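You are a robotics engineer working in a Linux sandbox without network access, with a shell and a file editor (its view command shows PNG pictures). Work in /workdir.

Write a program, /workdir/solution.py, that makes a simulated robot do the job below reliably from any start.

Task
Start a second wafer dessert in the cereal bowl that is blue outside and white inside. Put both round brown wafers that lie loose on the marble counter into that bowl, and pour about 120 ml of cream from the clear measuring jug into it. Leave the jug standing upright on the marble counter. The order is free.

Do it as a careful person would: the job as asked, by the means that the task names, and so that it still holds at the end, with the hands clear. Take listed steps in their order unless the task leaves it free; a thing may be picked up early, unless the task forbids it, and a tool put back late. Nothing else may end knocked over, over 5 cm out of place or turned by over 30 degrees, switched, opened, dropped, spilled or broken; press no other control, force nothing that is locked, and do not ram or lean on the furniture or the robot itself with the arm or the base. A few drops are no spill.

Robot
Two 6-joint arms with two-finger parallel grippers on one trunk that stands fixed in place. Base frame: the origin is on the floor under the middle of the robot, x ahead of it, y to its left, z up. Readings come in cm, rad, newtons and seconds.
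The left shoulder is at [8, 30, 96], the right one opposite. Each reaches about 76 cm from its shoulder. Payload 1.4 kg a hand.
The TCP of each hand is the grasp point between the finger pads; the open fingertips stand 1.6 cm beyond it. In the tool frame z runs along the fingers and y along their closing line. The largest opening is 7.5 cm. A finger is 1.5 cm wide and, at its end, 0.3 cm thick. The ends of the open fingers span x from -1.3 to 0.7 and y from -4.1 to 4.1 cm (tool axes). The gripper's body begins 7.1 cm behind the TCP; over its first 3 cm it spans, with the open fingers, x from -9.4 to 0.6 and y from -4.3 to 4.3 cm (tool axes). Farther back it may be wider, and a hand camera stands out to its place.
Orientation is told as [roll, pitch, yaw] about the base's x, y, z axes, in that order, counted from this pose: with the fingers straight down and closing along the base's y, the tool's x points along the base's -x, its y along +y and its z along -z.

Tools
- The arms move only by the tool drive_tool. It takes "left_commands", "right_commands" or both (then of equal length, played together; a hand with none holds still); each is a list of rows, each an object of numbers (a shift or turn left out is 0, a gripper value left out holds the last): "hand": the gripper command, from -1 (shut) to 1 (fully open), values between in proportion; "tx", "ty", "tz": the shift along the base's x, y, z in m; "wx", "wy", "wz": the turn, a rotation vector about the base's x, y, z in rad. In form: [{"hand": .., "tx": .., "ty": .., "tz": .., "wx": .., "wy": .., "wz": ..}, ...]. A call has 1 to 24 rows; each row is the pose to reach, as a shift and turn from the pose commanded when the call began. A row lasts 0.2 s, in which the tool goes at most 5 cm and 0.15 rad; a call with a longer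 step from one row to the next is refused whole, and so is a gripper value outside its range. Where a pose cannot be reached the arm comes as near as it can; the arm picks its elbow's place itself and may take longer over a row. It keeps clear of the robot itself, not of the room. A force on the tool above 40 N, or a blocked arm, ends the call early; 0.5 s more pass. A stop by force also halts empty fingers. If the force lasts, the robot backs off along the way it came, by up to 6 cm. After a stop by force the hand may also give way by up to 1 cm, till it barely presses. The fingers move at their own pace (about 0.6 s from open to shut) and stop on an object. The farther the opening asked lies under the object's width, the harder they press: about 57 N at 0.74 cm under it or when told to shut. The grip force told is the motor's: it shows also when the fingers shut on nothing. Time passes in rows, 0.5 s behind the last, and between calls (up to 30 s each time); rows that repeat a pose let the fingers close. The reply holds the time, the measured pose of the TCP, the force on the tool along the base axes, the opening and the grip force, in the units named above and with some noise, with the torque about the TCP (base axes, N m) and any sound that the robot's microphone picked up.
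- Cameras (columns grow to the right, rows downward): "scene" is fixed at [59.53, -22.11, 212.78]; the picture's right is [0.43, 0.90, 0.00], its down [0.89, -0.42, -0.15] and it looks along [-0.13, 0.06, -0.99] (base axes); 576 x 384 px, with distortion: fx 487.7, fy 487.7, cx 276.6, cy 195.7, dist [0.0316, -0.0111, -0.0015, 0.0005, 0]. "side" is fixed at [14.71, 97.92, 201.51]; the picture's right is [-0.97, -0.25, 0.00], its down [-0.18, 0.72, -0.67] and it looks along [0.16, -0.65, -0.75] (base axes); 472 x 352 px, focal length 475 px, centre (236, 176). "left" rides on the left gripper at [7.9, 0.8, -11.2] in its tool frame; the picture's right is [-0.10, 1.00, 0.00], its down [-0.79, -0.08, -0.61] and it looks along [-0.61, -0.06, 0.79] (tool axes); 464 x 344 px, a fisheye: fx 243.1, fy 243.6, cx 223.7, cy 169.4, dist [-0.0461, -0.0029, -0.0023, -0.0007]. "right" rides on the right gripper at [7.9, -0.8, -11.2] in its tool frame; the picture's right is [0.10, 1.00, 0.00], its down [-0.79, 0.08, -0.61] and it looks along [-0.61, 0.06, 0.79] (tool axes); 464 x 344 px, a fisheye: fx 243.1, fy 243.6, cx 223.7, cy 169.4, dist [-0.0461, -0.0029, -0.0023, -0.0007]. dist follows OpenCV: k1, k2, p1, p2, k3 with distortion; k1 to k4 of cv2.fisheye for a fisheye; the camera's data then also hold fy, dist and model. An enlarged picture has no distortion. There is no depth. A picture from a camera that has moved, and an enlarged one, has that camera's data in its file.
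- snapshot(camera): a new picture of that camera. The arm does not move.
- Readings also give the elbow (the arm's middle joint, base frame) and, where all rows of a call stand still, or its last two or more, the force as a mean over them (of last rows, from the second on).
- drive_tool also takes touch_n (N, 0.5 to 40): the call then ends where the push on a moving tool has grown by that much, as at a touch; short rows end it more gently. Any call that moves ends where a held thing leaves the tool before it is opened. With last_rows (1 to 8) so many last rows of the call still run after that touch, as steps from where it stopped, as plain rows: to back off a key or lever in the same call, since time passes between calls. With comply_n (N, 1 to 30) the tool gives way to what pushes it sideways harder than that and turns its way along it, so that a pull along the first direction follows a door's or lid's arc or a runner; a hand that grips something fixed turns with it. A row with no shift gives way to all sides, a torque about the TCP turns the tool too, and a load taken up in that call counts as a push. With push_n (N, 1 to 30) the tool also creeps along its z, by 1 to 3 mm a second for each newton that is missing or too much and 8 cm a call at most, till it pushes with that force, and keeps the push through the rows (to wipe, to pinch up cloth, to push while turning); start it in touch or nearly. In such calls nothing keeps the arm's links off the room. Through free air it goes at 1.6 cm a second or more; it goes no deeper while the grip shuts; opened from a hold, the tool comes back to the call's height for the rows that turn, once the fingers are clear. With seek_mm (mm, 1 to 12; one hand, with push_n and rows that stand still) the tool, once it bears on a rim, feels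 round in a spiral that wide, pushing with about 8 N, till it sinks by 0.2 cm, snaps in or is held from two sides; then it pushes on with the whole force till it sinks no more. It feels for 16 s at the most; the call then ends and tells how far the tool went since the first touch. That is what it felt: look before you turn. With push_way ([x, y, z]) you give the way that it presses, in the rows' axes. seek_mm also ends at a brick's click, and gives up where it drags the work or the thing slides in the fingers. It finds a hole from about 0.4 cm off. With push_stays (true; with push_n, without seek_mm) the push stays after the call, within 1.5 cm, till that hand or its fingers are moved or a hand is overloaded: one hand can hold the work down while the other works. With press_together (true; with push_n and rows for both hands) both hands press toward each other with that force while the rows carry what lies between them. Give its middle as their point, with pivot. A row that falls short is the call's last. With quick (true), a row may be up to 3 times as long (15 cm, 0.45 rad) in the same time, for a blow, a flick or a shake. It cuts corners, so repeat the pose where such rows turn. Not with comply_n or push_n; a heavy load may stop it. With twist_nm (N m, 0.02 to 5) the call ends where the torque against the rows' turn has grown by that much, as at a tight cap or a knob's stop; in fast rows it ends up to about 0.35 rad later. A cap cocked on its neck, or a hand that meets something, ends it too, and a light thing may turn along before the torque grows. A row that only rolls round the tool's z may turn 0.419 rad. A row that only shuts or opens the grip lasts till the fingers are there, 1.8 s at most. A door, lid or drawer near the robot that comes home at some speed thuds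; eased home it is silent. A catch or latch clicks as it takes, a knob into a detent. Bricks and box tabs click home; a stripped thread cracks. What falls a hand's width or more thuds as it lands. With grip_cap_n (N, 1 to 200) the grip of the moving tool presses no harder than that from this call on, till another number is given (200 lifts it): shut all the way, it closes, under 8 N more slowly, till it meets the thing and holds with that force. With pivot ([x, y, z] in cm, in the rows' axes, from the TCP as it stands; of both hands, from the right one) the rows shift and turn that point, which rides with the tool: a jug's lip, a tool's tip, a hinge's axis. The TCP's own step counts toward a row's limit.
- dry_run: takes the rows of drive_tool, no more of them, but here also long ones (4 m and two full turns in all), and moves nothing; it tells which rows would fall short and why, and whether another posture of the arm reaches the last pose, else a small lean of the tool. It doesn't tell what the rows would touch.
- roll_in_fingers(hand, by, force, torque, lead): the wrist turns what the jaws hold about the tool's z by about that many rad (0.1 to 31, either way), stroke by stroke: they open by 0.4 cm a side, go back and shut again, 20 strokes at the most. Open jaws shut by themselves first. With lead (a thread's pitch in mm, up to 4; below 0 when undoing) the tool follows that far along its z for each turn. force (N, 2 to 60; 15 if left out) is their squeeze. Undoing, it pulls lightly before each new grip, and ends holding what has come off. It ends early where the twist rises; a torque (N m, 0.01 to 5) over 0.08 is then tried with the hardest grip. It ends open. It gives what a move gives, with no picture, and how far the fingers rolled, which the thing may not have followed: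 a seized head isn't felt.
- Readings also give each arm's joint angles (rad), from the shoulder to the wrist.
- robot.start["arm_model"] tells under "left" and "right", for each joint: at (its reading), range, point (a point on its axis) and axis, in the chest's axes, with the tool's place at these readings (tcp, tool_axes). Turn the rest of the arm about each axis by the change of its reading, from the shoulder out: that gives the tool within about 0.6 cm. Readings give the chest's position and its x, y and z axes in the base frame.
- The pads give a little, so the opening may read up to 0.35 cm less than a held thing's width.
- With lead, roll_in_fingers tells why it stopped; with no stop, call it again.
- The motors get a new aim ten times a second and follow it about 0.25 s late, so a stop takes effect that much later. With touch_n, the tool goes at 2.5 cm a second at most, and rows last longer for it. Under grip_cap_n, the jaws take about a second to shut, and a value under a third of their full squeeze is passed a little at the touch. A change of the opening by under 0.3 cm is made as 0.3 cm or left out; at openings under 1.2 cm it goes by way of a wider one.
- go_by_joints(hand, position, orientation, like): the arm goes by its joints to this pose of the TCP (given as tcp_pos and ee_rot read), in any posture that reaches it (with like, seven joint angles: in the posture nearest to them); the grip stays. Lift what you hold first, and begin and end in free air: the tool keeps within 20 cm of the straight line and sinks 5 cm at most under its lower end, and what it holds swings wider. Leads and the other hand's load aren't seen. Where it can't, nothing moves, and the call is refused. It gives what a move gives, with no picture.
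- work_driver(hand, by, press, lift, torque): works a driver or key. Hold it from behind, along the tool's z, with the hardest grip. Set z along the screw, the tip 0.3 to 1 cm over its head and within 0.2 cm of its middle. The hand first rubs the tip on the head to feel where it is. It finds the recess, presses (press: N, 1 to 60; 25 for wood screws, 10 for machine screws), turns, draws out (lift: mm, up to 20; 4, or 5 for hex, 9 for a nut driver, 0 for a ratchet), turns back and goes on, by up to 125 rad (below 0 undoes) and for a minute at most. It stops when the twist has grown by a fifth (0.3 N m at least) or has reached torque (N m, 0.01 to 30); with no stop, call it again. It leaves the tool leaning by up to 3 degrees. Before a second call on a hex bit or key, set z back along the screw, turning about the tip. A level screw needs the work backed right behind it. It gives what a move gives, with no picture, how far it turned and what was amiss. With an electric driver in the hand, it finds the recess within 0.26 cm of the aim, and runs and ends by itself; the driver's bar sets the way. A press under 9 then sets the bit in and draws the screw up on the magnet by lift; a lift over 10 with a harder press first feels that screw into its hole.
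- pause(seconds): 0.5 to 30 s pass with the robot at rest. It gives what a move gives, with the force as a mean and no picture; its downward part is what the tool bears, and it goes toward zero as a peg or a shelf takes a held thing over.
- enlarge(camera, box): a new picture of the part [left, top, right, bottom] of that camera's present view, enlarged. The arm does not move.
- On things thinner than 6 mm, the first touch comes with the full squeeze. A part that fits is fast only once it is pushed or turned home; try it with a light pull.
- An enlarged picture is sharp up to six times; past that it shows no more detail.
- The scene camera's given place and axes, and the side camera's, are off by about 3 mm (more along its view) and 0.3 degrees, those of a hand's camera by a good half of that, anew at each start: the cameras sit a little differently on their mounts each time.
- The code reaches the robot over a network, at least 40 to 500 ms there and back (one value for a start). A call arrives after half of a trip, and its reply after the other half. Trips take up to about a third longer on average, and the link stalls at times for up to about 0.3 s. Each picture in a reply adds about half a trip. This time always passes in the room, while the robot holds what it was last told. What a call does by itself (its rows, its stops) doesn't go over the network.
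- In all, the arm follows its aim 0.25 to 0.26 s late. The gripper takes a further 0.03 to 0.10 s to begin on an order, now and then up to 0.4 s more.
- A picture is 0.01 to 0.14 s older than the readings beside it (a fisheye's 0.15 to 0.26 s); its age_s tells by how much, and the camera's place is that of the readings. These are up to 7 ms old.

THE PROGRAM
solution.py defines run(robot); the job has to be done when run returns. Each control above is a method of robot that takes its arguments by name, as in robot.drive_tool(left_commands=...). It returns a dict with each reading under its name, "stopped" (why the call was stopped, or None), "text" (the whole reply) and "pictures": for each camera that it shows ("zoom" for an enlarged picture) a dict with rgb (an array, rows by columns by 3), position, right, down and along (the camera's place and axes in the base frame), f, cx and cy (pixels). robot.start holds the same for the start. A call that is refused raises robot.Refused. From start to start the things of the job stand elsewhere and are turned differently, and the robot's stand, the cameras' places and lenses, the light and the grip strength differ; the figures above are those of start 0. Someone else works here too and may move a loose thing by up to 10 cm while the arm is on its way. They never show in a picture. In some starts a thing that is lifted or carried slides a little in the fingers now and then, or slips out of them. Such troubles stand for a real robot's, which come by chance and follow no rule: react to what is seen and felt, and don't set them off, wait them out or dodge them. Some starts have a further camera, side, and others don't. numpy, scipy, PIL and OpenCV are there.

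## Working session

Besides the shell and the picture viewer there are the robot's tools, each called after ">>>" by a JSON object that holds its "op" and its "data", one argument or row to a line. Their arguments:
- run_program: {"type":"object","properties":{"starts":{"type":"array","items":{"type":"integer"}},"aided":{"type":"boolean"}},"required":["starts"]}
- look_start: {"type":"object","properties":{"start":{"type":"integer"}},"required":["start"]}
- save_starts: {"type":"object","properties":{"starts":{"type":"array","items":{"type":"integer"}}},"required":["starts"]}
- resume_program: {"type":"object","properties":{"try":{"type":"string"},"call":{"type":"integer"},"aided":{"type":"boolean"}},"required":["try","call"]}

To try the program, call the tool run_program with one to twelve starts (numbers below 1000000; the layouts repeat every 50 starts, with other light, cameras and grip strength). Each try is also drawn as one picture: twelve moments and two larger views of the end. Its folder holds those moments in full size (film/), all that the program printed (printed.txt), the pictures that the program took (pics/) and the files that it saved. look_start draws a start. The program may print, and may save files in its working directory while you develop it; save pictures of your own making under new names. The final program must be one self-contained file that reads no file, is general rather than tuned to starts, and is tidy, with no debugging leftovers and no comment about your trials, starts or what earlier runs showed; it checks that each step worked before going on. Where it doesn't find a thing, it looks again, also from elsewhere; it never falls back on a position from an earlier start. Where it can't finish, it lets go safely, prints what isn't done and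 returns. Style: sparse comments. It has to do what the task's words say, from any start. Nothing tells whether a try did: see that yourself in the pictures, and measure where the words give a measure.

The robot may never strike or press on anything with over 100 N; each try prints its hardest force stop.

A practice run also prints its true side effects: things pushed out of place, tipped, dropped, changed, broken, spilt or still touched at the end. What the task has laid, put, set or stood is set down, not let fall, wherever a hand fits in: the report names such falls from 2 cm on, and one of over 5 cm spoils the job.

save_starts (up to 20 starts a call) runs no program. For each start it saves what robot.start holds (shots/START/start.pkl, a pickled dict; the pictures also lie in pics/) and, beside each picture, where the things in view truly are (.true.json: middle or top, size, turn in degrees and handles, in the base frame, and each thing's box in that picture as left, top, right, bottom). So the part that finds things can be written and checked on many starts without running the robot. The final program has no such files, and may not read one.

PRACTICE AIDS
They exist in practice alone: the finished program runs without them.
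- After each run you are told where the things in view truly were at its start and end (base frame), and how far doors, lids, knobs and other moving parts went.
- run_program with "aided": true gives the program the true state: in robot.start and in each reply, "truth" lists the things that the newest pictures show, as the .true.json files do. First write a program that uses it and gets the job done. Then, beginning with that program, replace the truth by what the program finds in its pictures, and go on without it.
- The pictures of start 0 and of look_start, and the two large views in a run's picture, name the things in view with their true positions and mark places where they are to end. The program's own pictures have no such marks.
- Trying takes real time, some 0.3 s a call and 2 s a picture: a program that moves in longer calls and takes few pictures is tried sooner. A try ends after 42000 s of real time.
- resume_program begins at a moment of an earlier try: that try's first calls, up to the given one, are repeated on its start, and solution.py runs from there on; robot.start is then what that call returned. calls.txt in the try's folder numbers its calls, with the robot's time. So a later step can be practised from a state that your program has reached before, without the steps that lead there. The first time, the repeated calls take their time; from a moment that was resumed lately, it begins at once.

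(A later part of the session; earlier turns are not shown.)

```bash
cd /workdir; wc -l src/*.py; ls runs | tail -5; grep "X \|miss\|shut\|TRUE wafer" runs/035_start14/log.txt | cut -c1-220 | head -80
```

```text
  262 src/a_geom.py
  272 src/b_things.py
  252 src/c_arm.py
   89 src/d_scene.py
  149 src/e_wafer.py
  133 src/f_jug.py
  299 src/g_pour.py
   59 src/h_job.py
 1515 total
032_start7
033_start2
034_start14
034_start7
035_start14
#1 t2       TRUE wafer [72.80 21.60 90.40] yaw -19.00 tilt 0
#1 t2       TRUE wafer [52.80 -1.30 90.40] yaw 134.00 tilt 0
#7 t8 X try 0.45 [-10.  51.]
#16 t27 miss -0.40 0.32 -0.06 [-0.42  0.01 -1.8   0.01  0.03 -0.  ]
#18 t31 miss 0.00 0.33 -0.02 [-0.41  0.23 -1.8   0.01  0.03 -0.  ]
#19 t35       TRUE wafer [72.80 21.00 90.40] yaw -18.00 tilt 0
#19 t35 shut 2.77 6.1
#20 t37       TRUE wafer [70.30 21.70 92.40] yaw -18.00 tilt 3
#21 t40       TRUE wafer [70.40 21.70 93.70] yaw -18.00 tilt 2
#21 t40 X RESULT held [2.77 2.77]
#22 t42       TRUE wafer [72.50 21.50 90.80] yaw -18.00 tilt 0
#25 t47 X try 0.30 [-10.  51.]
#33 t57 miss -0.55 -0.01 -0.04 [-0.46 -0.15 -1.72  0.01  0.03  0.  ]
#35 t61 miss 0.08 0.00 -0.03 [-0.43 -0.15 -1.71  0.01  0.04  0.  ]
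#36 t64       TRUE wafer [72.50 21.10 90.40] yaw -18.00 tilt 0
#36 t64 shut 2.81 4.6
#37 t67       TRUE wafer [70.50 21.50 92.70] yaw -17.00 tilt 2
#37 t67       TRUE wafer [52.80 -1.30 90.40] yaw 134.00 tilt 0
#38 t70       TRUE wafer [70.20 21.00 93.80] yaw -17.00 tilt 2
#38 t70 X RESULT held [2.81 2.81]
#39 t72       TRUE wafer [72.10 21.00 90.50] yaw -17.00 tilt 0
#40 t73       TRUE wafer [72.70 21.00 90.80] yaw -18.00 tilt 2
#42 t76 X try 0.60 [-10.  51.]
#52 t88 miss -0.28 0.09 -0.01 [-0.22 -0.09 -0.69  0.    0.02 -0.  ]
#54 t92 miss 0.05 0.15 -0.03 [-0.18  0.03 -0.74  0.    0.02 -0.01]
#55 t95       TRUE wafer [72.60 20.60 90.40] yaw -17.00 tilt 0
#55 t95 shut 2.81 4.5
#56 t97       TRUE wafer [70.80 20.90 93.70] yaw -17.00 tilt 1
#57 t100       TRUE wafer [70.60 20.60 95.10] yaw -17.00 tilt 1
#57 t100       TRUE wafer [52.80 -1.30 90.40] yaw 134.00 tilt 0
#57 t100 X RESULT held [2.81 2.81]
#58 t103       TRUE wafer [72.30 20.60 90.60] yaw -17.00 tilt 1
#60 t106 X try 0.75 [-10.  51.]
#70 t118 miss -0.24 0.14 -0.04 [-0.3  -0.22 -1.22  0.    0.03 -0.01]
#72 t122 miss 0.05 0.16 -0.01 [-0.27 -0.12 -1.21  0.    0.03 -0.01]
#73 t126       TRUE wafer [72.30 20.10 90.40] yaw -16.00 tilt 0
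#73 t126 shut 2.69 5.8
#74 t128       TRUE wafer [70.00 20.50 93.00] yaw -16.00 tilt 3
#75 t131       TRUE wafer [69.90 20.10 94.30] yaw -16.00 tilt 2
#75 t131 X RESULT held [2.69 2.69]
#76 t133       TRUE wafer [71.80 20.20 90.60] yaw -16.00 tilt 1
#77 t134       TRUE wafer [72.40 20.10 90.80] yaw -16.00 tilt 1
#77 t134       TRUE wafer [52.80 -1.30 90.40] yaw 134.00 tilt 0
#79 t137 X try 0.45 [-10.  51.]
#88 t148 miss -0.70 0.17 -0.03 [-0.43 -0.06 -1.43  0.    0.03 -0.  ]
#90 t152 miss 0.04 0.17 -0.01 [-0.4   0.06 -1.4   0.    0.03 -0.  ]
#91 t155       TRUE wafer [72.20 19.80 90.40] yaw -16.00 tilt 0
#91 t155 shut 2.81 4.2
#92 t158       TRUE wafer [69.90 20.10 92.70] yaw -16.00 tilt 3
#93 t160 X RESULT held [2.81 2.81]
#96 t167 X try 0.90 [-10.  51.]
#105 t178 miss -0.59 0.10 0.01 [-0.33 -0.09 -1.51  0.    0.03 -0.  ]
#107 t182 miss -0.07 0.11 0.00 [-0.44 -0.03 -1.53  0.    0.04 -0.  ]
#108 t185       TRUE wafer [71.80 19.40 90.40] yaw -17.00 tilt 0
#108 t185 shut 2.57 4.7
#109 t188       TRUE wafer [69.70 19.70 93.20] yaw -17.00 tilt 2
#110 t190       TRUE wafer [69.30 19.40 94.20] yaw -17.00 tilt 1
#110 t190 X RESULT held [2.57 2.57]
#111 t193       TRUE wafer [71.60 19.20 90.80] yaw -17.00 tilt 0
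#111 t193       TRUE wafer [52.80 -1.30 90.40] yaw 134.00 tilt 0
#114 t197 X try 0.30 [-10.  51.]
#122 t206 miss -0.35 0.24 -0.07 [-0.3  -0.1  -1.58  0.    0.03 -0.01]
#124 t210 miss 0.01 0.19 -0.04 [-0.35 -0.01 -1.51  0.    0.03 -0.01]
#125 t214       TRUE wafer [71.70 18.70 90.40] yaw -17.00 tilt 0
#125 t214 shut 2.81 3.8
#126 t216       TRUE wafer [69.50 19.10 92.80] yaw -17.00 tilt 2
#127 t219       TRUE wafer [69.10 19.00 93.80] yaw -17.00 tilt 1
#127 t219 X RESULT held [2.81 2.81]
#128 t221       TRUE wafer [71.50 18.70 90.70] yaw -17.00 tilt 1
#131 t226 X try 0.15 [-10.  51.]
#139 t236 miss -0.32 0.11 -0.07 [-0.31 -0.17 -1.52  0.    0.03  0.  ]
#141 t240 miss -0.09 0.13 -0.05 [-0.38 -0.04 -1.51  0.01  0.03  0.  ]
#142 t243       TRUE wafer [71.60 18.40 90.40] yaw -17.00 tilt 0
#142 t243 shut 2.77 5.7
#143 t246       TRUE wafer [69.30 18.80 92.90] yaw -17.00 tilt 2
#143 t246       TRUE wafer [52.80 -1.30 90.40] yaw 134.00 tilt 0
#144 t249       TRUE wafer [68.80 18.40 94.00] yaw -17.00 tilt 1
#144 t249 X RESULT held [2.77 2.77]
#145 t251       TRUE wafer [71.30 18.40 90.50] yaw -17.00 tilt 0
```

```bash
cd /workdir; cat src/h_job.py | sed -n 1,520p
```

```text
class Job:
    def __init__(self, robot):
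        self.scene = Scene(Rig(robot))
        self.laid, self.portion = 0, Portion(self.scene)
        self.wafer_tries, self.pour_tries = 8, 10

    def raise_hands(self):
        for arm in self.scene.arms:
            clear = arm.pose.moved([-3, 0, 0])
            arm.glide(clear, clear.moved(max(0, COUNTER + 10 - clear.p[2]) * UP), step=3.0)

    def step(self):
        """Does the next thing that is due. Tells whether there was one."""
        scene = self.scene
        scene.survey(wafers_due=self.laid < 2 and self.wafer_tries > 0)
        note("state", self.laid, self.portion.poured, [self.portion.metered, self.portion.lost, scene.cream])
        if self.wafer_tries > 0 and scene.wafers and (self.laid < 2 or scene.wafers_in_bowl < 1.6):
            self.wafer_tries -= 1
            WaferMove(scene, scene.wafers[self.wafer_tries % len(scene.wafers) - 1]).run()
            self.laid += 1
        elif self.pour_tries > 0 and self.portion.due:
            if self.wafer_tries > 0:
                self.laid = max(self.laid, round(scene.wafers_in_bowl))
            self.wafer_tries, self.pour_tries = 0, self.pour_tries - 1
            arm, hand, azimuth, stand = plan_pour(scene)
            if max(stand.off(scene.jug)) > 0.01:
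                swivel(scene, stand)
            else:
                Pour(scene, self.portion, arm, hand, azimuth).run()
        else:
            return False
        return True

    def work(self):
        self.raise_hands()
        last, repeats = None, 0
        for _ in range(30):
            try:
                if repeats == 5 or not self.step():
                    break
                last, repeats = None, 0
            except Trouble as trouble:
                print(f"A step failed: {trouble}.")
                last, repeats = str(trouble), repeats + 1 if str(trouble) == last else 0
        self.report(jug_seen=repeats < 5)

    def report(self, jug_seen):
        if self.laid < 2:
            print(f"Not done: only {self.laid} of the two wafers got into the bowl.")
        if abs(self.portion.poured - PORTION) > 20:
            print(f"Not done: the bowl holds about {self.portion.poured:.0f} ml of cream.")
        if not jug_seen:
            print("Not confirmed: that the jug stands upright on the counter.")


def run(robot):
    Job(robot).work()
```

```bash
cd /workdir; cat src/a_geom.py src/b_things.py
```

```text
"""Puts the two loose wafers into the cereal bowl and pours 120 ml of cream over them."""
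import re

import cv2
import numpy as np
from scipy import ndimage
from scipy.spatial import cKDTree
from scipy.spatial.transform import Rotation

# Lengths are in cm, volumes in ml, angles in rad.
COUNTER = 90.0
UP = np.array([0.0, 0.0, 1.0])
rad = np.radians
norm = np.linalg.norm


class Trouble(Exception):
    pass


class Sagged(Trouble):
    """A loaded arm trailed its command too far, was stopped, and has sunk."""


def turn(v):
    return cv2.Rodrigues(np.asarray(v, float))[0]


def turn_of(R):
    return Rotation.from_matrix(R).as_rotvec()


def about_z(a):
    return turn([0, 0, a])


def heading(a):
    return np.array([np.cos(a), np.sin(a), 0.0])


def bearing(v):
    return np.arctan2(v[1], v[0])


def wrap(a):
    return (a + np.pi) % (2 * np.pi) - np.pi


def unit(v):
    return v / (norm(v, axis=-1, keepdims=True) + 1e-12)


def gap(a, b):
    return norm(np.asarray(a)[..., :2] - np.asarray(b)[..., :2], axis=-1)


def ring(r, z, a):
    return np.stack(np.broadcast_arrays(r * np.cos(a), r * np.sin(a), z), -1)


class Pose:
    def __init__(self, p=(0, 0, 0), R=np.eye(3)):
        self.p, self.R = np.array(p, float), np.array(R, float)

    def __call__(self, points):
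        return np.asarray(points, float) @ self.R.T + self.p

    def __mul__(self, other):
        return Pose(self(other.p), self.R @ other.R)

    def inverse(self):
        return Pose(-self.R.T @ self.p, self.R.T)

    def moved(self, shift=(0, 0, 0), rotation=(0, 0, 0)):
        return Pose(self.p + shift, turn(rotation) @ self.R)

    def plus(self, way):
        return self.moved(way[:3], way[3:])

    def way_to(self, other):
        """The shift and the turn that lead to other."""
        return np.r_[other.p - self.p, turn_of(other.R @ self.R.T)]

    def off(self, other):
        return norm(self.way_to(other).reshape(2, 3), axis=1)

    def toward(self, other, share):
        return self.plus(self.way_to(other) * share)

    @property
    def yaw(self):
        return bearing(self.R[:, 0])

    @property
    def lean(self):
        return np.arccos(np.clip(self.R[2, 2], -1, 1))


class View:
    """A picture with its camera."""

    def __init__(self, picture):
        self.rgb = np.asarray(picture["rgb"], np.float32)
        self.size = np.array(self.rgb.shape[1::-1])
        self.eye = np.array(picture["position"], float)
        self.axes = np.array([picture["right"], picture["down"], picture["along"]], float)
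        self.f = np.array([picture["f"], picture.get("fy", picture["f"])], float)
        self.centre = np.array([picture["cx"], picture["cy"]], float)
        self.dist = picture.get("dist")
        self.fisheye = picture.get("model") == "fisheye"
        self.layers = {}

    def _bend(self, xy):
        if self.dist is None:
            return xy
        k, r2 = self.dist, (xy ** 2).sum(-1, keepdims=True)
        if self.fisheye:
            r = np.sqrt(r2) + 1e-9
            t = np.arctan(r)
            return xy * t * (1 + k[0] * t ** 2 + k[1] * t ** 4 + k[2] * t ** 6 + k[3] * t ** 8) / r
        r2 = np.minimum(r2, 2.0)
        cross = 2 * xy[..., :1] * xy[..., 1:] * np.array([k[2], k[3]])
        return xy * (1 + k[0] * r2 + k[1] * r2 ** 2 + k[4] * r2 ** 3) + cross + (r2 + 2 * xy ** 2) * np.array([k[3], k[2]])

    def project(self, points):
        d = (np.asarray(points, float) - self.eye) @ self.axes.T
        return self._bend(d[..., :2] / np.maximum(d[..., 2:], 1e-3)) * self.f + self.centre

    def rays(self, pixels):
        bent = (np.asarray(pixels, float) - self.centre) / self.f
        xy = bent.copy()
        for _ in range(0 if self.dist is None else 25):
            xy += (bent - self._bend(xy)) * (1 + (xy ** 2).sum(-1, keepdims=True) * self.fisheye) ** 0.7
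        return unit(np.concatenate([xy, np.ones_like(xy[..., :1])], -1) @ self.axes)

    def on_level(self, pixels, z):
        d = self.rays(pixels)
        return self.eye + d * (z - self.eye[2]) / d[..., 2:]

    def shows(self, pixels, margin=2):
        return ((pixels >= margin) & (pixels < self.size - 1 - margin)).all(-1)

    def scale(self, point):
        """Pixels per cm about point."""
        across = np.cross(unit(point - self.eye), self.axes[:2])
        return norm(self.project(point + 0.1 * unit(across)) - self.project(point), axis=1).mean() / 0.1

    def layer(self, name, blur=0.8):
        if (name, blur) not in self.layers:
            r, g, b = np.log(cv2.GaussianBlur(self.rgb, (0, 0), 0.6) + 20).transpose(2, 0, 1)
            image = {"blue": b - r, "red": r - g - np.maximum(g - b, 0), "light": (r + g + b) / 3,
                     "colour": np.dstack([r, g, b])}[name]
            self.layers[name, blur] = cv2.GaussianBlur(image, (0, 0), blur)
        return self.layers[name, blur]


def sample(image, pixels):
    grid = pixels.reshape(-1, pixels.shape[-2], 2).astype(np.float32)
    values = cv2.remap(image, grid[..., 0], grid[..., 1], cv2.INTER_LINEAR, borderMode=cv2.BORDER_REPLICATE)
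    return values.reshape(pixels.shape[:-1] + image.shape[2:])


class Edge:
    """Points of a thing's outline, with what the picture shows across it."""

    def __init__(self, points, along, outward, layer, kind, full, width=0.0):
        self.points, self.along, self.outward = points, along, outward
        self.layer, self.kind, self.full, self.width = layer, kind, full, width

    def in_view(self, view, pose):
        pixels = view.project(pose(self.points))
        t = unit(view.project(pose(self.points + 0.05 * self.along)) - pixels)
        normals = np.stack([t[:, 1], -t[:, 0]], -1)
        out = view.project(pose(self.points + 0.05 * self.outward)) - pixels
        return pixels, normals * np.sign((normals * out).sum(-1, keepdims=True) + 1e-12)

    def response(self, view, pixels, normals, step):
        """From 0 to about 1: how much each pixel looks like this edge."""
        image = view.layer(self.layer, round(3 * step) / 5)
        inner, outer = sample(image, pixels - step * normals), sample(image, pixels + step * normals)
        if self.kind == "change":
            value = norm(outer - inner, axis=-1)
        elif self.kind in ("rise", "fall"):
            value = (outer - inner) * (1 if self.kind == "rise" else -1)
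        else:
            inner, outer = sample(image, pixels - 2 * step * normals), sample(image, pixels + 2 * step * normals)
            middle = sample(image, pixels)
            ridge, valley = middle - np.maximum(inner, outer), np.minimum(inner, outer) - middle
            value = {"ridge": ridge, "valley": valley, "line": np.maximum(ridge, valley)}[self.kind]
        value = np.maximum(value, 0) * view.shows(pixels)
        return value / (value + self.full)


def likely_poses(view, outline, pose, span, swings):
    """Poses shifted across the line of sight, or swung about the eye, whose outlines lie well on the picture."""
    edges, score = outline(pose.inverse()(view.eye)), 0
    middle = pose(np.vstack([edge.points for edge in edges]).mean(0))
    scale = view.scale(middle)
    step = max(1.0, span * scale / 20)
    axis = np.arange(-span * scale, span * scale + 0.1, step)
    shifts = np.stack(np.meshgrid(axis, axis), -1)
    for edge in edges:
        pixels, normals = edge.in_view(view, pose)
        response = edge.response(view, pixels + shifts[:, :, None], normals, max(step, edge.width * scale))
        score = score + response.sum(-1) / max(len(pixels), 1)
    top = score == ndimage.maximum_filter(score, 5)
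    rays, sight = view.rays(view.project(middle) + shifts[top][np.argsort(-score[top])[:3]]), middle - view.eye
    return [Pose(view.eye + ray * norm(sight), turn(swing * np.cross(unit(sight), ray))) * pose.moved(-middle)
            for ray in rays for swing in swings]


def fit(view, outline, prior, spread, search):
    """Finds a thing's outline near prior. Gives the pose and each edge's share of matched points."""
    deeper = 0.45 * min(search, spread[2]) * unit(prior.p - view.eye)
    ways, swings = ((-1, 0, 1), (0, 1)) if norm(deeper) > 0.5 else ((0,), (0,))
    starts = [prior] + [pose for way in ways for pose in likely_poses(view, outline, prior.moved(way * deeper), search, swings)]
    return max((refine(view, outline, prior, spread, start) for start in starts), key=lambda found: sum(found[1]))


def refine(view, outline, prior, spread, pose, spans=(0.6, 0.45, 0.45, 0.3, 0.2, 0.15)):
    spread = np.asarray(spread, float)
    scale = view.scale(pose(np.vstack([edge.points for edge in outline(pose.inverse()(view.eye))]).mean(0)))
    for span in spans:
        reach = max(3.0, span * scale)
        offsets = np.linspace(-reach, reach, 41)
        found = []
        for edge in outline(pose.inverse()(view.eye)):
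            pixels, normals = edge.in_view(view, pose)
            step = max(1.0, reach / 10, edge.width * scale)
            score = edge.response(view, pixels[:, None] + offsets[:, None] * normals[:, None], normals[:, None], step)
            score = ndimage.gaussian_filter1d(score, 1.0, axis=1) * (1 - 0.3 * (offsets / reach) ** 2)
            at = offsets[score.argmax(1)]
            found.append((edge.points, pixels + at[:, None] * normals, normals, score.max(1)))
        points, targets, normals, strength = (np.concatenate(part) for part in zip(*found))

        def misses(p):
            return ((view.project(p(points)) - targets) * normals).sum(-1)

        noise = max(0.8, reach / 4)
        for _ in range(4):
            miss = misses(pose)
            slope = np.stack([(misses(pose.plus(d)) - miss) / 1e-3 for d in np.eye(6) * 1e-3], -1)
            weight = strength ** 2 / (1 + (miss / noise) ** 2) ** 2 / noise ** 2
            pose = pose.plus(np.linalg.solve(slope.T * weight @ slope + np.diag(spread ** -2.0),
                                             -slope.T @ (weight * miss) - prior.way_to(pose) / spread ** 2))
    good = (np.abs(misses(pose)) < max(1.5, 0.1 * scale)) & (strength > 0.3)
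    return pose, [part.mean() if len(part) else 0.0 for part in np.split(good, np.cumsum([len(f[0]) for f in found])[:-1])]


def circle(r, z, angles, *look):
    return Edge(ring(r, z, angles), ring(1, 0, angles + np.pi / 2), ring(1, 0, angles), *look)


def flanks(radii, heights, eye, *look):
    """The silhouette of a round body seen from eye."""
    slope = np.gradient(radii, heights)
    facing = (radii + slope * (eye[2] - heights)) / norm(eye[:2])
    seen = np.abs(facing) < 1
    a = bearing(eye) + np.r_[np.arccos(facing[seen]), -np.arccos(facing[seen])]
    r, z, s = (np.tile(v[seen], 2) for v in (radii, heights, slope))
    points, outward = ring(r, z, a), unit(ring(1, -s, a))
    return Edge(points, unit(np.cross(outward, points - eye)), outward, *look)


# Shapes, as heights and radii over each thing's foot. The jug's x axis points to its handle.
BOWL_RIM = 6.8
BOWL_OUTSIDE = ([0, 0.8, 1.5, 2.5, 3.5, 4.5, 5.5, 6.5, 6.8], [3.4, 3.6, 4.6, 5.7, 6.4, 6.9, 7.2, 7.4, 7.45])
BOWL_INSIDE = ([0.75, 0.95, 1.5, 2.5, 3.13, 4.12, 5.5, 6.8], [3.0, 3.42, 4.15, 5.25, 5.75, 6.33, 6.85, 7.1])
JUG_RIM = 14.42
JUG_OUTSIDE = ([0, JUG_RIM], [5.02, 5.97])
JUG_INSIDE = ([0.35, JUG_RIM], [4.84, 5.77])
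JUG_MARKS = np.array([2.0, 3.6, 5.13, 6.62, 8.04, 9.42, 10.74, 12.03])
JUG_LIP = np.array([-7.1, 0, JUG_RIM])
JUG_BAR = 9.45
WAFER = ([0.0, 0.15, 0.3, 0.45, 0.6, 0.7, 0.8], [1.42, 1.42, 1.33, 1.15, 0.88, 0.62, 0.0])
AROUND = np.linspace(-np.pi, np.pi, 72, endpoint=False)
PLACES = np.stack(np.meshgrid(np.arange(28, 82, 0.5), np.arange(-52, 48, 0.5), [COUNTER], indexing="ij"), -1)[:, :, 0]
STANDING = [2, 2, 1e-3, 1e-4, 1e-4, 1e-3]
FROM_HAND = [2, 2, 2, 0.07, 0.07, 1e-3]


def radius(shape, z):
    return np.interp(z, *shape)


def content(shape, level):
    z = np.linspace(shape[0][0], max(level, shape[0][0]), 60)
    return np.pi * np.mean(radius(shape, z) ** 2) * (z[-1] - z[0])


def shell(shape):
    return np.vstack([ring(radius(shape, z), z, AROUND[::2]) for z in np.linspace(0, shape[0][-1], 14)])


def jug_rim(a):
    return ring(5.88 + 1.21 * np.exp(-(wrap(a - np.pi) / 0.31) ** 2), JUG_RIM, a)


BOWL_BODY = np.vstack([shell(BOWL_OUTSIDE), shell(BOWL_INSIDE)])
JUG_HANDLE = np.array([(x, y, z) for y in (-0.7, 0.7) for x, z in
                       [(9.45, z) for z in np.arange(3.5, 13)] + [(x, 13.4) for x in np.arange(6, 10)]])
JUG_BODY = np.vstack([shell(JUG_OUTSIDE), jug_rim(AROUND), JUG_HANDLE])


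def facing(eye, half):
    return bearing(eye) + np.linspace(-half, half, 30)


def bowl_from_above(eye):
    return [circle(7.33, BOWL_RIM, AROUND, "blue", "rise", 0.06)]


def bowl_from_aside(eye):
    z, near = np.arange(1, 6.6, 0.25), facing(eye, 1.3)
    return [circle(7.3, BOWL_RIM, near, "blue", "rise", 0.1),
            circle(7.3, BOWL_RIM, near + np.pi, "colour", "change", 0.1),
            flanks(radius(BOWL_OUTSIDE, z), z, eye, "blue", "fall", 0.1)]


def jug_from_above(eye):
    a = np.r_[AROUND, np.pi + np.linspace(-0.5, 0.5, 24)]
    along = unit(jug_rim(a + 0.01) - jug_rim(a))
    return [Edge(jug_rim(a), along, ring(1, 0, a), "light", "valley", 0.06)]


def jug_top(eye):
    z, rim = np.linspace(5, 14, 16), jug_from_above(eye)[0]
    return [Edge(rim.points, rim.along, rim.outward, "light", "line", 0.06),
            flanks(radius(JUG_OUTSIDE, z), z, eye, "colour", "change", 0.1)]


def wafer_outline(eye):
    z, near = np.linspace(0.05, 0.78, 25), facing(eye, 1.4)
    return [circle(1.42, 0.05, near, "blue", "rise", 0.15), flanks(radius(WAFER, z), z, eye, "blue", "rise", 0.15)]


def at_places(view, image, points):
    pixels = view.project(PLACES.reshape(-1, 1, 3) + points)
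    return (sample(image.astype(np.float32), pixels) * view.shows(pixels)).mean(-1).reshape(PLACES.shape[:2])


def edge_at_places(view, edge):
    points = PLACES.reshape(-1, 1, 3) + edge.points
    pixels = view.project(points)
    normals = unit(view.project(points + 0.05 * edge.outward) - pixels)
    return edge.response(view, pixels, normals, 1.0).mean(-1).reshape(PLACES.shape[:2])


def peaks(score, least, most=3):
    score = ndimage.gaussian_filter(score, 0.5)
    top = (score == ndimage.maximum_filter(score, 7)) & (score > least)
    return PLACES[top][np.argsort(-score[top])[:most]]


def tints(view):
    """The picture's log colours against those of the marble."""
    colour = view.layer("colour", 0.3)
    pixels = view.project(PLACES[30:70:2, ::2].reshape(-1, 3))
    return (colour - np.median(sample(colour, pixels[view.shows(pixels)][None])[0], 0)).transpose(2, 0, 1)


def bowl_candidates(view):
    r, g, b = tints(view)
    white = (np.abs(r - b) < 0.35) & (g > -0.5)
    inside = np.vstack([ring(k, BOWL_RIM, AROUND[::4]) for k in (2.5, 4.5, 6.3)])
    return peaks(edge_at_places(view, bowl_from_above(None)[0]) * at_places(view, white, inside) ** 2, 0.2)


def jug_candidates(view):
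    return peaks(edge_at_places(view, circle(5.88, JUG_RIM, AROUND, "light", "valley", 0.05)), 0.15)


def wafer_candidates(view):
    r, g, b = tints(view)
    brown = np.minimum(r - g, g - b) > 0.14
    inside = np.vstack([ring(k, 0.4, AROUND[::9]) for k in (0.4, 0.9)])
    beside = np.vstack([ring(k, 0.4, AROUND[::4]) for k in (2.3, 3.0)])
    return peaks(at_places(view, brown, inside) - 2 * at_places(view, r - b > 0.3, beside), 0.4, 6)


def on_jug(places, outward, *look):
    """An edge on the jug's wall, from azimuths in degrees, heights, and outward ways as (round, up)."""
    (a, z), (sideways, upward) = np.transpose(places), np.transpose(outward)
    tangent = ring(1, 0, rad(a) + np.pi / 2)
    return Edge(ring(radius(JUG_OUTSIDE, z), z, rad(a)), upward[:, None] * tangent + sideways[:, None] * UP,
                sideways[:, None] * tangent + upward[:, None] * UP, *look)


def jug_scale():
    """The red marks, their numbers, and the ends of both."""
    marks, numbers, ends = [], [], []
    for i, z in enumerate(JUG_MARKS):
        marks += [((a, z), (0, 1)) for a in np.arange(-109, -94 if i % 2 else -101, 2.5)]
        if i % 2:
            numbers += [((a, z), (0, 1)) for a in np.linspace(-88.5, -79, 5)]
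            ends += [((-67 if i == 7 else -77, z + dz), (1, 0)) for dz in np.linspace(-0.12, 0.12, 5)]
        else:
            ends += [((-100.7, z), (1, 0))] * 2
    return [on_jug(*zip(*marks), "red", "ridge", 0.04, 0.05), on_jug(*zip(*numbers), "red", "ridge", 0.04, 0.28),
            on_jug(*zip(*ends), "red", "fall", 0.04, 0.2)]


def jug_from_aside(eye):
    z, low = np.linspace(3, 13.5, 10), np.linspace(0.5, 2.2, 8)
    return jug_scale() + [circle(4.85, 0.35, facing(eye, 1.1), "light", "fall", 0.1),
                          flanks(radius(JUG_INSIDE, low), low, eye, "colour", "change", 0.1),
                          flanks(radius(JUG_OUTSIDE, z), z, eye, "colour", "change", 0.2)]


def jug_in_hand(eye):
    z = np.linspace(0.5, 9.5, 16)
    return jug_scale() + [circle(5.0, 0.03, facing(eye, 1.1), "colour", "change", 0.1),
                          flanks(radius(JUG_OUTSIDE, z), z, eye, "colour", "change", 0.1)]


def cavity():
    z = np.arange(0.4, JUG_RIM, 0.1)
    r, a = np.sqrt((np.arange(400) + 0.5) / 400), np.arange(400) * 2.39996
    wall = radius(JUG_INSIDE, z)[:, None]
    return ring(wall * r, z[:, None], a + 7 * z[:, None]).reshape(-1, 3), np.repeat(np.pi * wall ** 2 * 0.1 / 400, 400)


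JUG_CELLS, JUG_CELL_SIZES = cavity()


def cream_volume(up, height):
    """What the jug holds under the plane at height along up, in the jug's frame."""
    return JUG_CELL_SIZES @ np.clip((height - JUG_CELLS @ up) / 0.2 + 0.5, 0, 1)


def cream_height(up, volume):
    heights = JUG_CELLS @ up
    order = np.argsort(heights)
    return np.interp(volume, np.cumsum(JUG_CELL_SIZES[order]), heights[order])


def shore(up, height):
    """Points where that plane meets the jug's wall and floor, and how they move as it rises."""
    a = np.linspace(0, 2 * np.pi, 1440, endpoint=False)
    rising = ring(0.066, 1, a)
    points = ring(4.817, 0, a)
    points += rising * ((height - points @ up) / (rising @ up))[:, None]
    dry = points[:, 2] < JUG_INSIDE[0][0]
    points[dry] = ring(JUG_INSIDE[1][0], JUG_INSIDE[0][0], a[dry])
    rising[dry] = up * [1, 1, 0]
    rising /= (rising @ up)[:, None]
    points += rising * (height - points @ up)[:, None]
    run = np.r_[0, np.cumsum(norm(np.diff(points, axis=0), axis=1))]
    even = np.searchsorted(run, np.linspace(0, run[-1], 150, endpoint=False))
    return points[even], rising[even]


def gauge(view, jug, up, volume, span, lean):
    """The cream's surface within span and lean of the given one: its normal, the volume, and how well it shows."""
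    points, rising = shore(up, cream_height(up, volume))
    along = unit(np.roll(points, 1, 0) - np.roll(points, -1, 0))
    low = points[:, 2] < 8.5
    edge = Edge(points[low], along[low], rising[low], "colour", "change", 0.08)
    middle = edge.points.mean(0)
    rises = np.arange(-1, 1, 0.04 / (span + 9 * lean + 0.3)) * (span + 9 * lean + 0.3)
    pixels = view.project(jug(edge.points[:, None] + rises[:, None] * edge.outward[:, None]))
    response = edge.response(view, pixels, edge.in_view(view, jug)[1][:, None], max(1.2, 0.07 * view.scale(jug(middle))))
    response -= ndimage.uniform_filter1d(response, 25, axis=1)
    side, grid = unit(np.cross(up, [0, 1, 0])), np.arange(-lean, lean + 1e-6, 0.01)
    leans = (grid[:, None, None] * side + grid[:, None] * np.cross(up, side)).reshape(-1, 3)
    lifts = np.arange(-span, span + 1e-6, 0.04)
    at = (lifts[:, None, None] - leans @ (edge.points - middle).T - rises[0]) / 0.04
    score = sample(response, np.stack(np.broadcast_arrays(at, np.arange(len(edge.points))), -1)).mean(-1)
    best = np.unravel_index(score.argmax(), score.shape)[0]
    weight = np.maximum(score - 0.8 * score.max(), 1e-9) * (np.abs(lifts - lifts[best]) < 0.25)[:, None]
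    middle = middle + np.average(lifts, weights=weight.sum(1)) * up
    up = unit(up + np.average(leans, axis=0, weights=weight.sum(0)))
    return up, cream_volume(up, middle @ up), score.max()


def standing_volume(view, jug):
    """The cream in the upright jug, seen from well above its surface."""
    top = min(jug.inverse()(view.eye)[2] - 1.5, 8.0)
    return gauge(view, jug, UP, content(JUG_INSIDE, (top + 1) / 2), (top - 1) / 2, 0.02)[1:]


def bowl_level(view, bowl):
    """The height of the cream's outermost edge on the bowl's wall, and how well it shows."""
    levels, a = np.arange(0.8, 4.6, 0.02), np.linspace(0, 2 * np.pi, 120, endpoint=False)[:, None]
    pixels, outer = (view.project(bowl(ring(radius(BOWL_INSIDE, levels) + more, levels, a))) for more in (0, 0.05))
    response = Edge(None, None, None, "light", "fall", 0.05).response(view, pixels, unit(outer - pixels), 1.2)
    score = ndimage.gaussian_filter1d(response.mean(0), 2.0)
    score = (score - np.median(score)) * (score == ndimage.maximum_filter1d(score, 15)) * (levels < 4.4)
    i = np.flatnonzero(score >= 0.7 * score.max())[-1]
    return levels[i], score[i]


def calm_cream(level):
    """Cream at rest climbs the wall a little."""
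    return content(BOWL_INSIDE, level - 0.26)


def stirred_cream(level):
    return content(BOWL_INSIDE, level + 0.1) * (level > 1.05)


def brown_in_bowl(view, bowl):
    """The places in the bowl, 0.2 cm apart, that wafers cover."""
    cells = np.stack(np.meshgrid(*[np.arange(-6.4, 6.5, 0.2)] * 2, [1.5]), -1).reshape(-1, 3)
    cells = cells[gap(cells, [0, 0]) < 6.4]
    blue = sample(view.layer("blue"), view.project(bowl(cells))[None])[0]
    return cells[blue < np.median(blue) - 0.2]


def fit_bowl(view, place):
    bowl, (rim,) = fit(view, bowl_from_above, Pose(place), STANDING, search=2.0)
    across = sample(view.layer("blue", 0.3), view.project(bowl(ring(np.arange(6.8, 8.2, 0.05), BOWL_RIM, AROUND[:, None]))))
    blue = np.mean(across.max(1) - np.maximum(across[:, 0], np.minimum(across[:, -1], 0.3)) > 0.08)
    return bowl, min(rim, 2 * blue)


def fit_jug(view, place):
    place = fit(view, lambda eye: [circle(5.88, JUG_RIM, AROUND, "light", "valley", 0.06)], Pose(place), STANDING, 2.0)[0].p
    rim = jug_from_above(None)[0]
    turned = [Pose(place, about_z(a)) for a in AROUND]
    scores = [rim.response(view, *(part[None] for part in rim.in_view(view, pose)), 2.0).sum() for pose in turned]
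    jug = turned[np.argmax(scores)]
    jug, (share,) = refine(view, jug_from_above, jug, STANDING[:5] + [0.06], jug, (0.4, 0.3, 0.2, 0.15))
    return jug, share


def tipped(azimuth, tilt):
    return about_z(azimuth + np.pi) @ turn([0, -tilt, 0])


def brimming_tilt(volume):
    """The tilt at which the jug holds just that much."""
    tilts = rad(np.arange(88, 10, -4))
    return np.interp(volume, [cream_volume(up, JUG_LIP @ up) for up in (tipped(0, a)[2] for a in tilts)], tilts)
```

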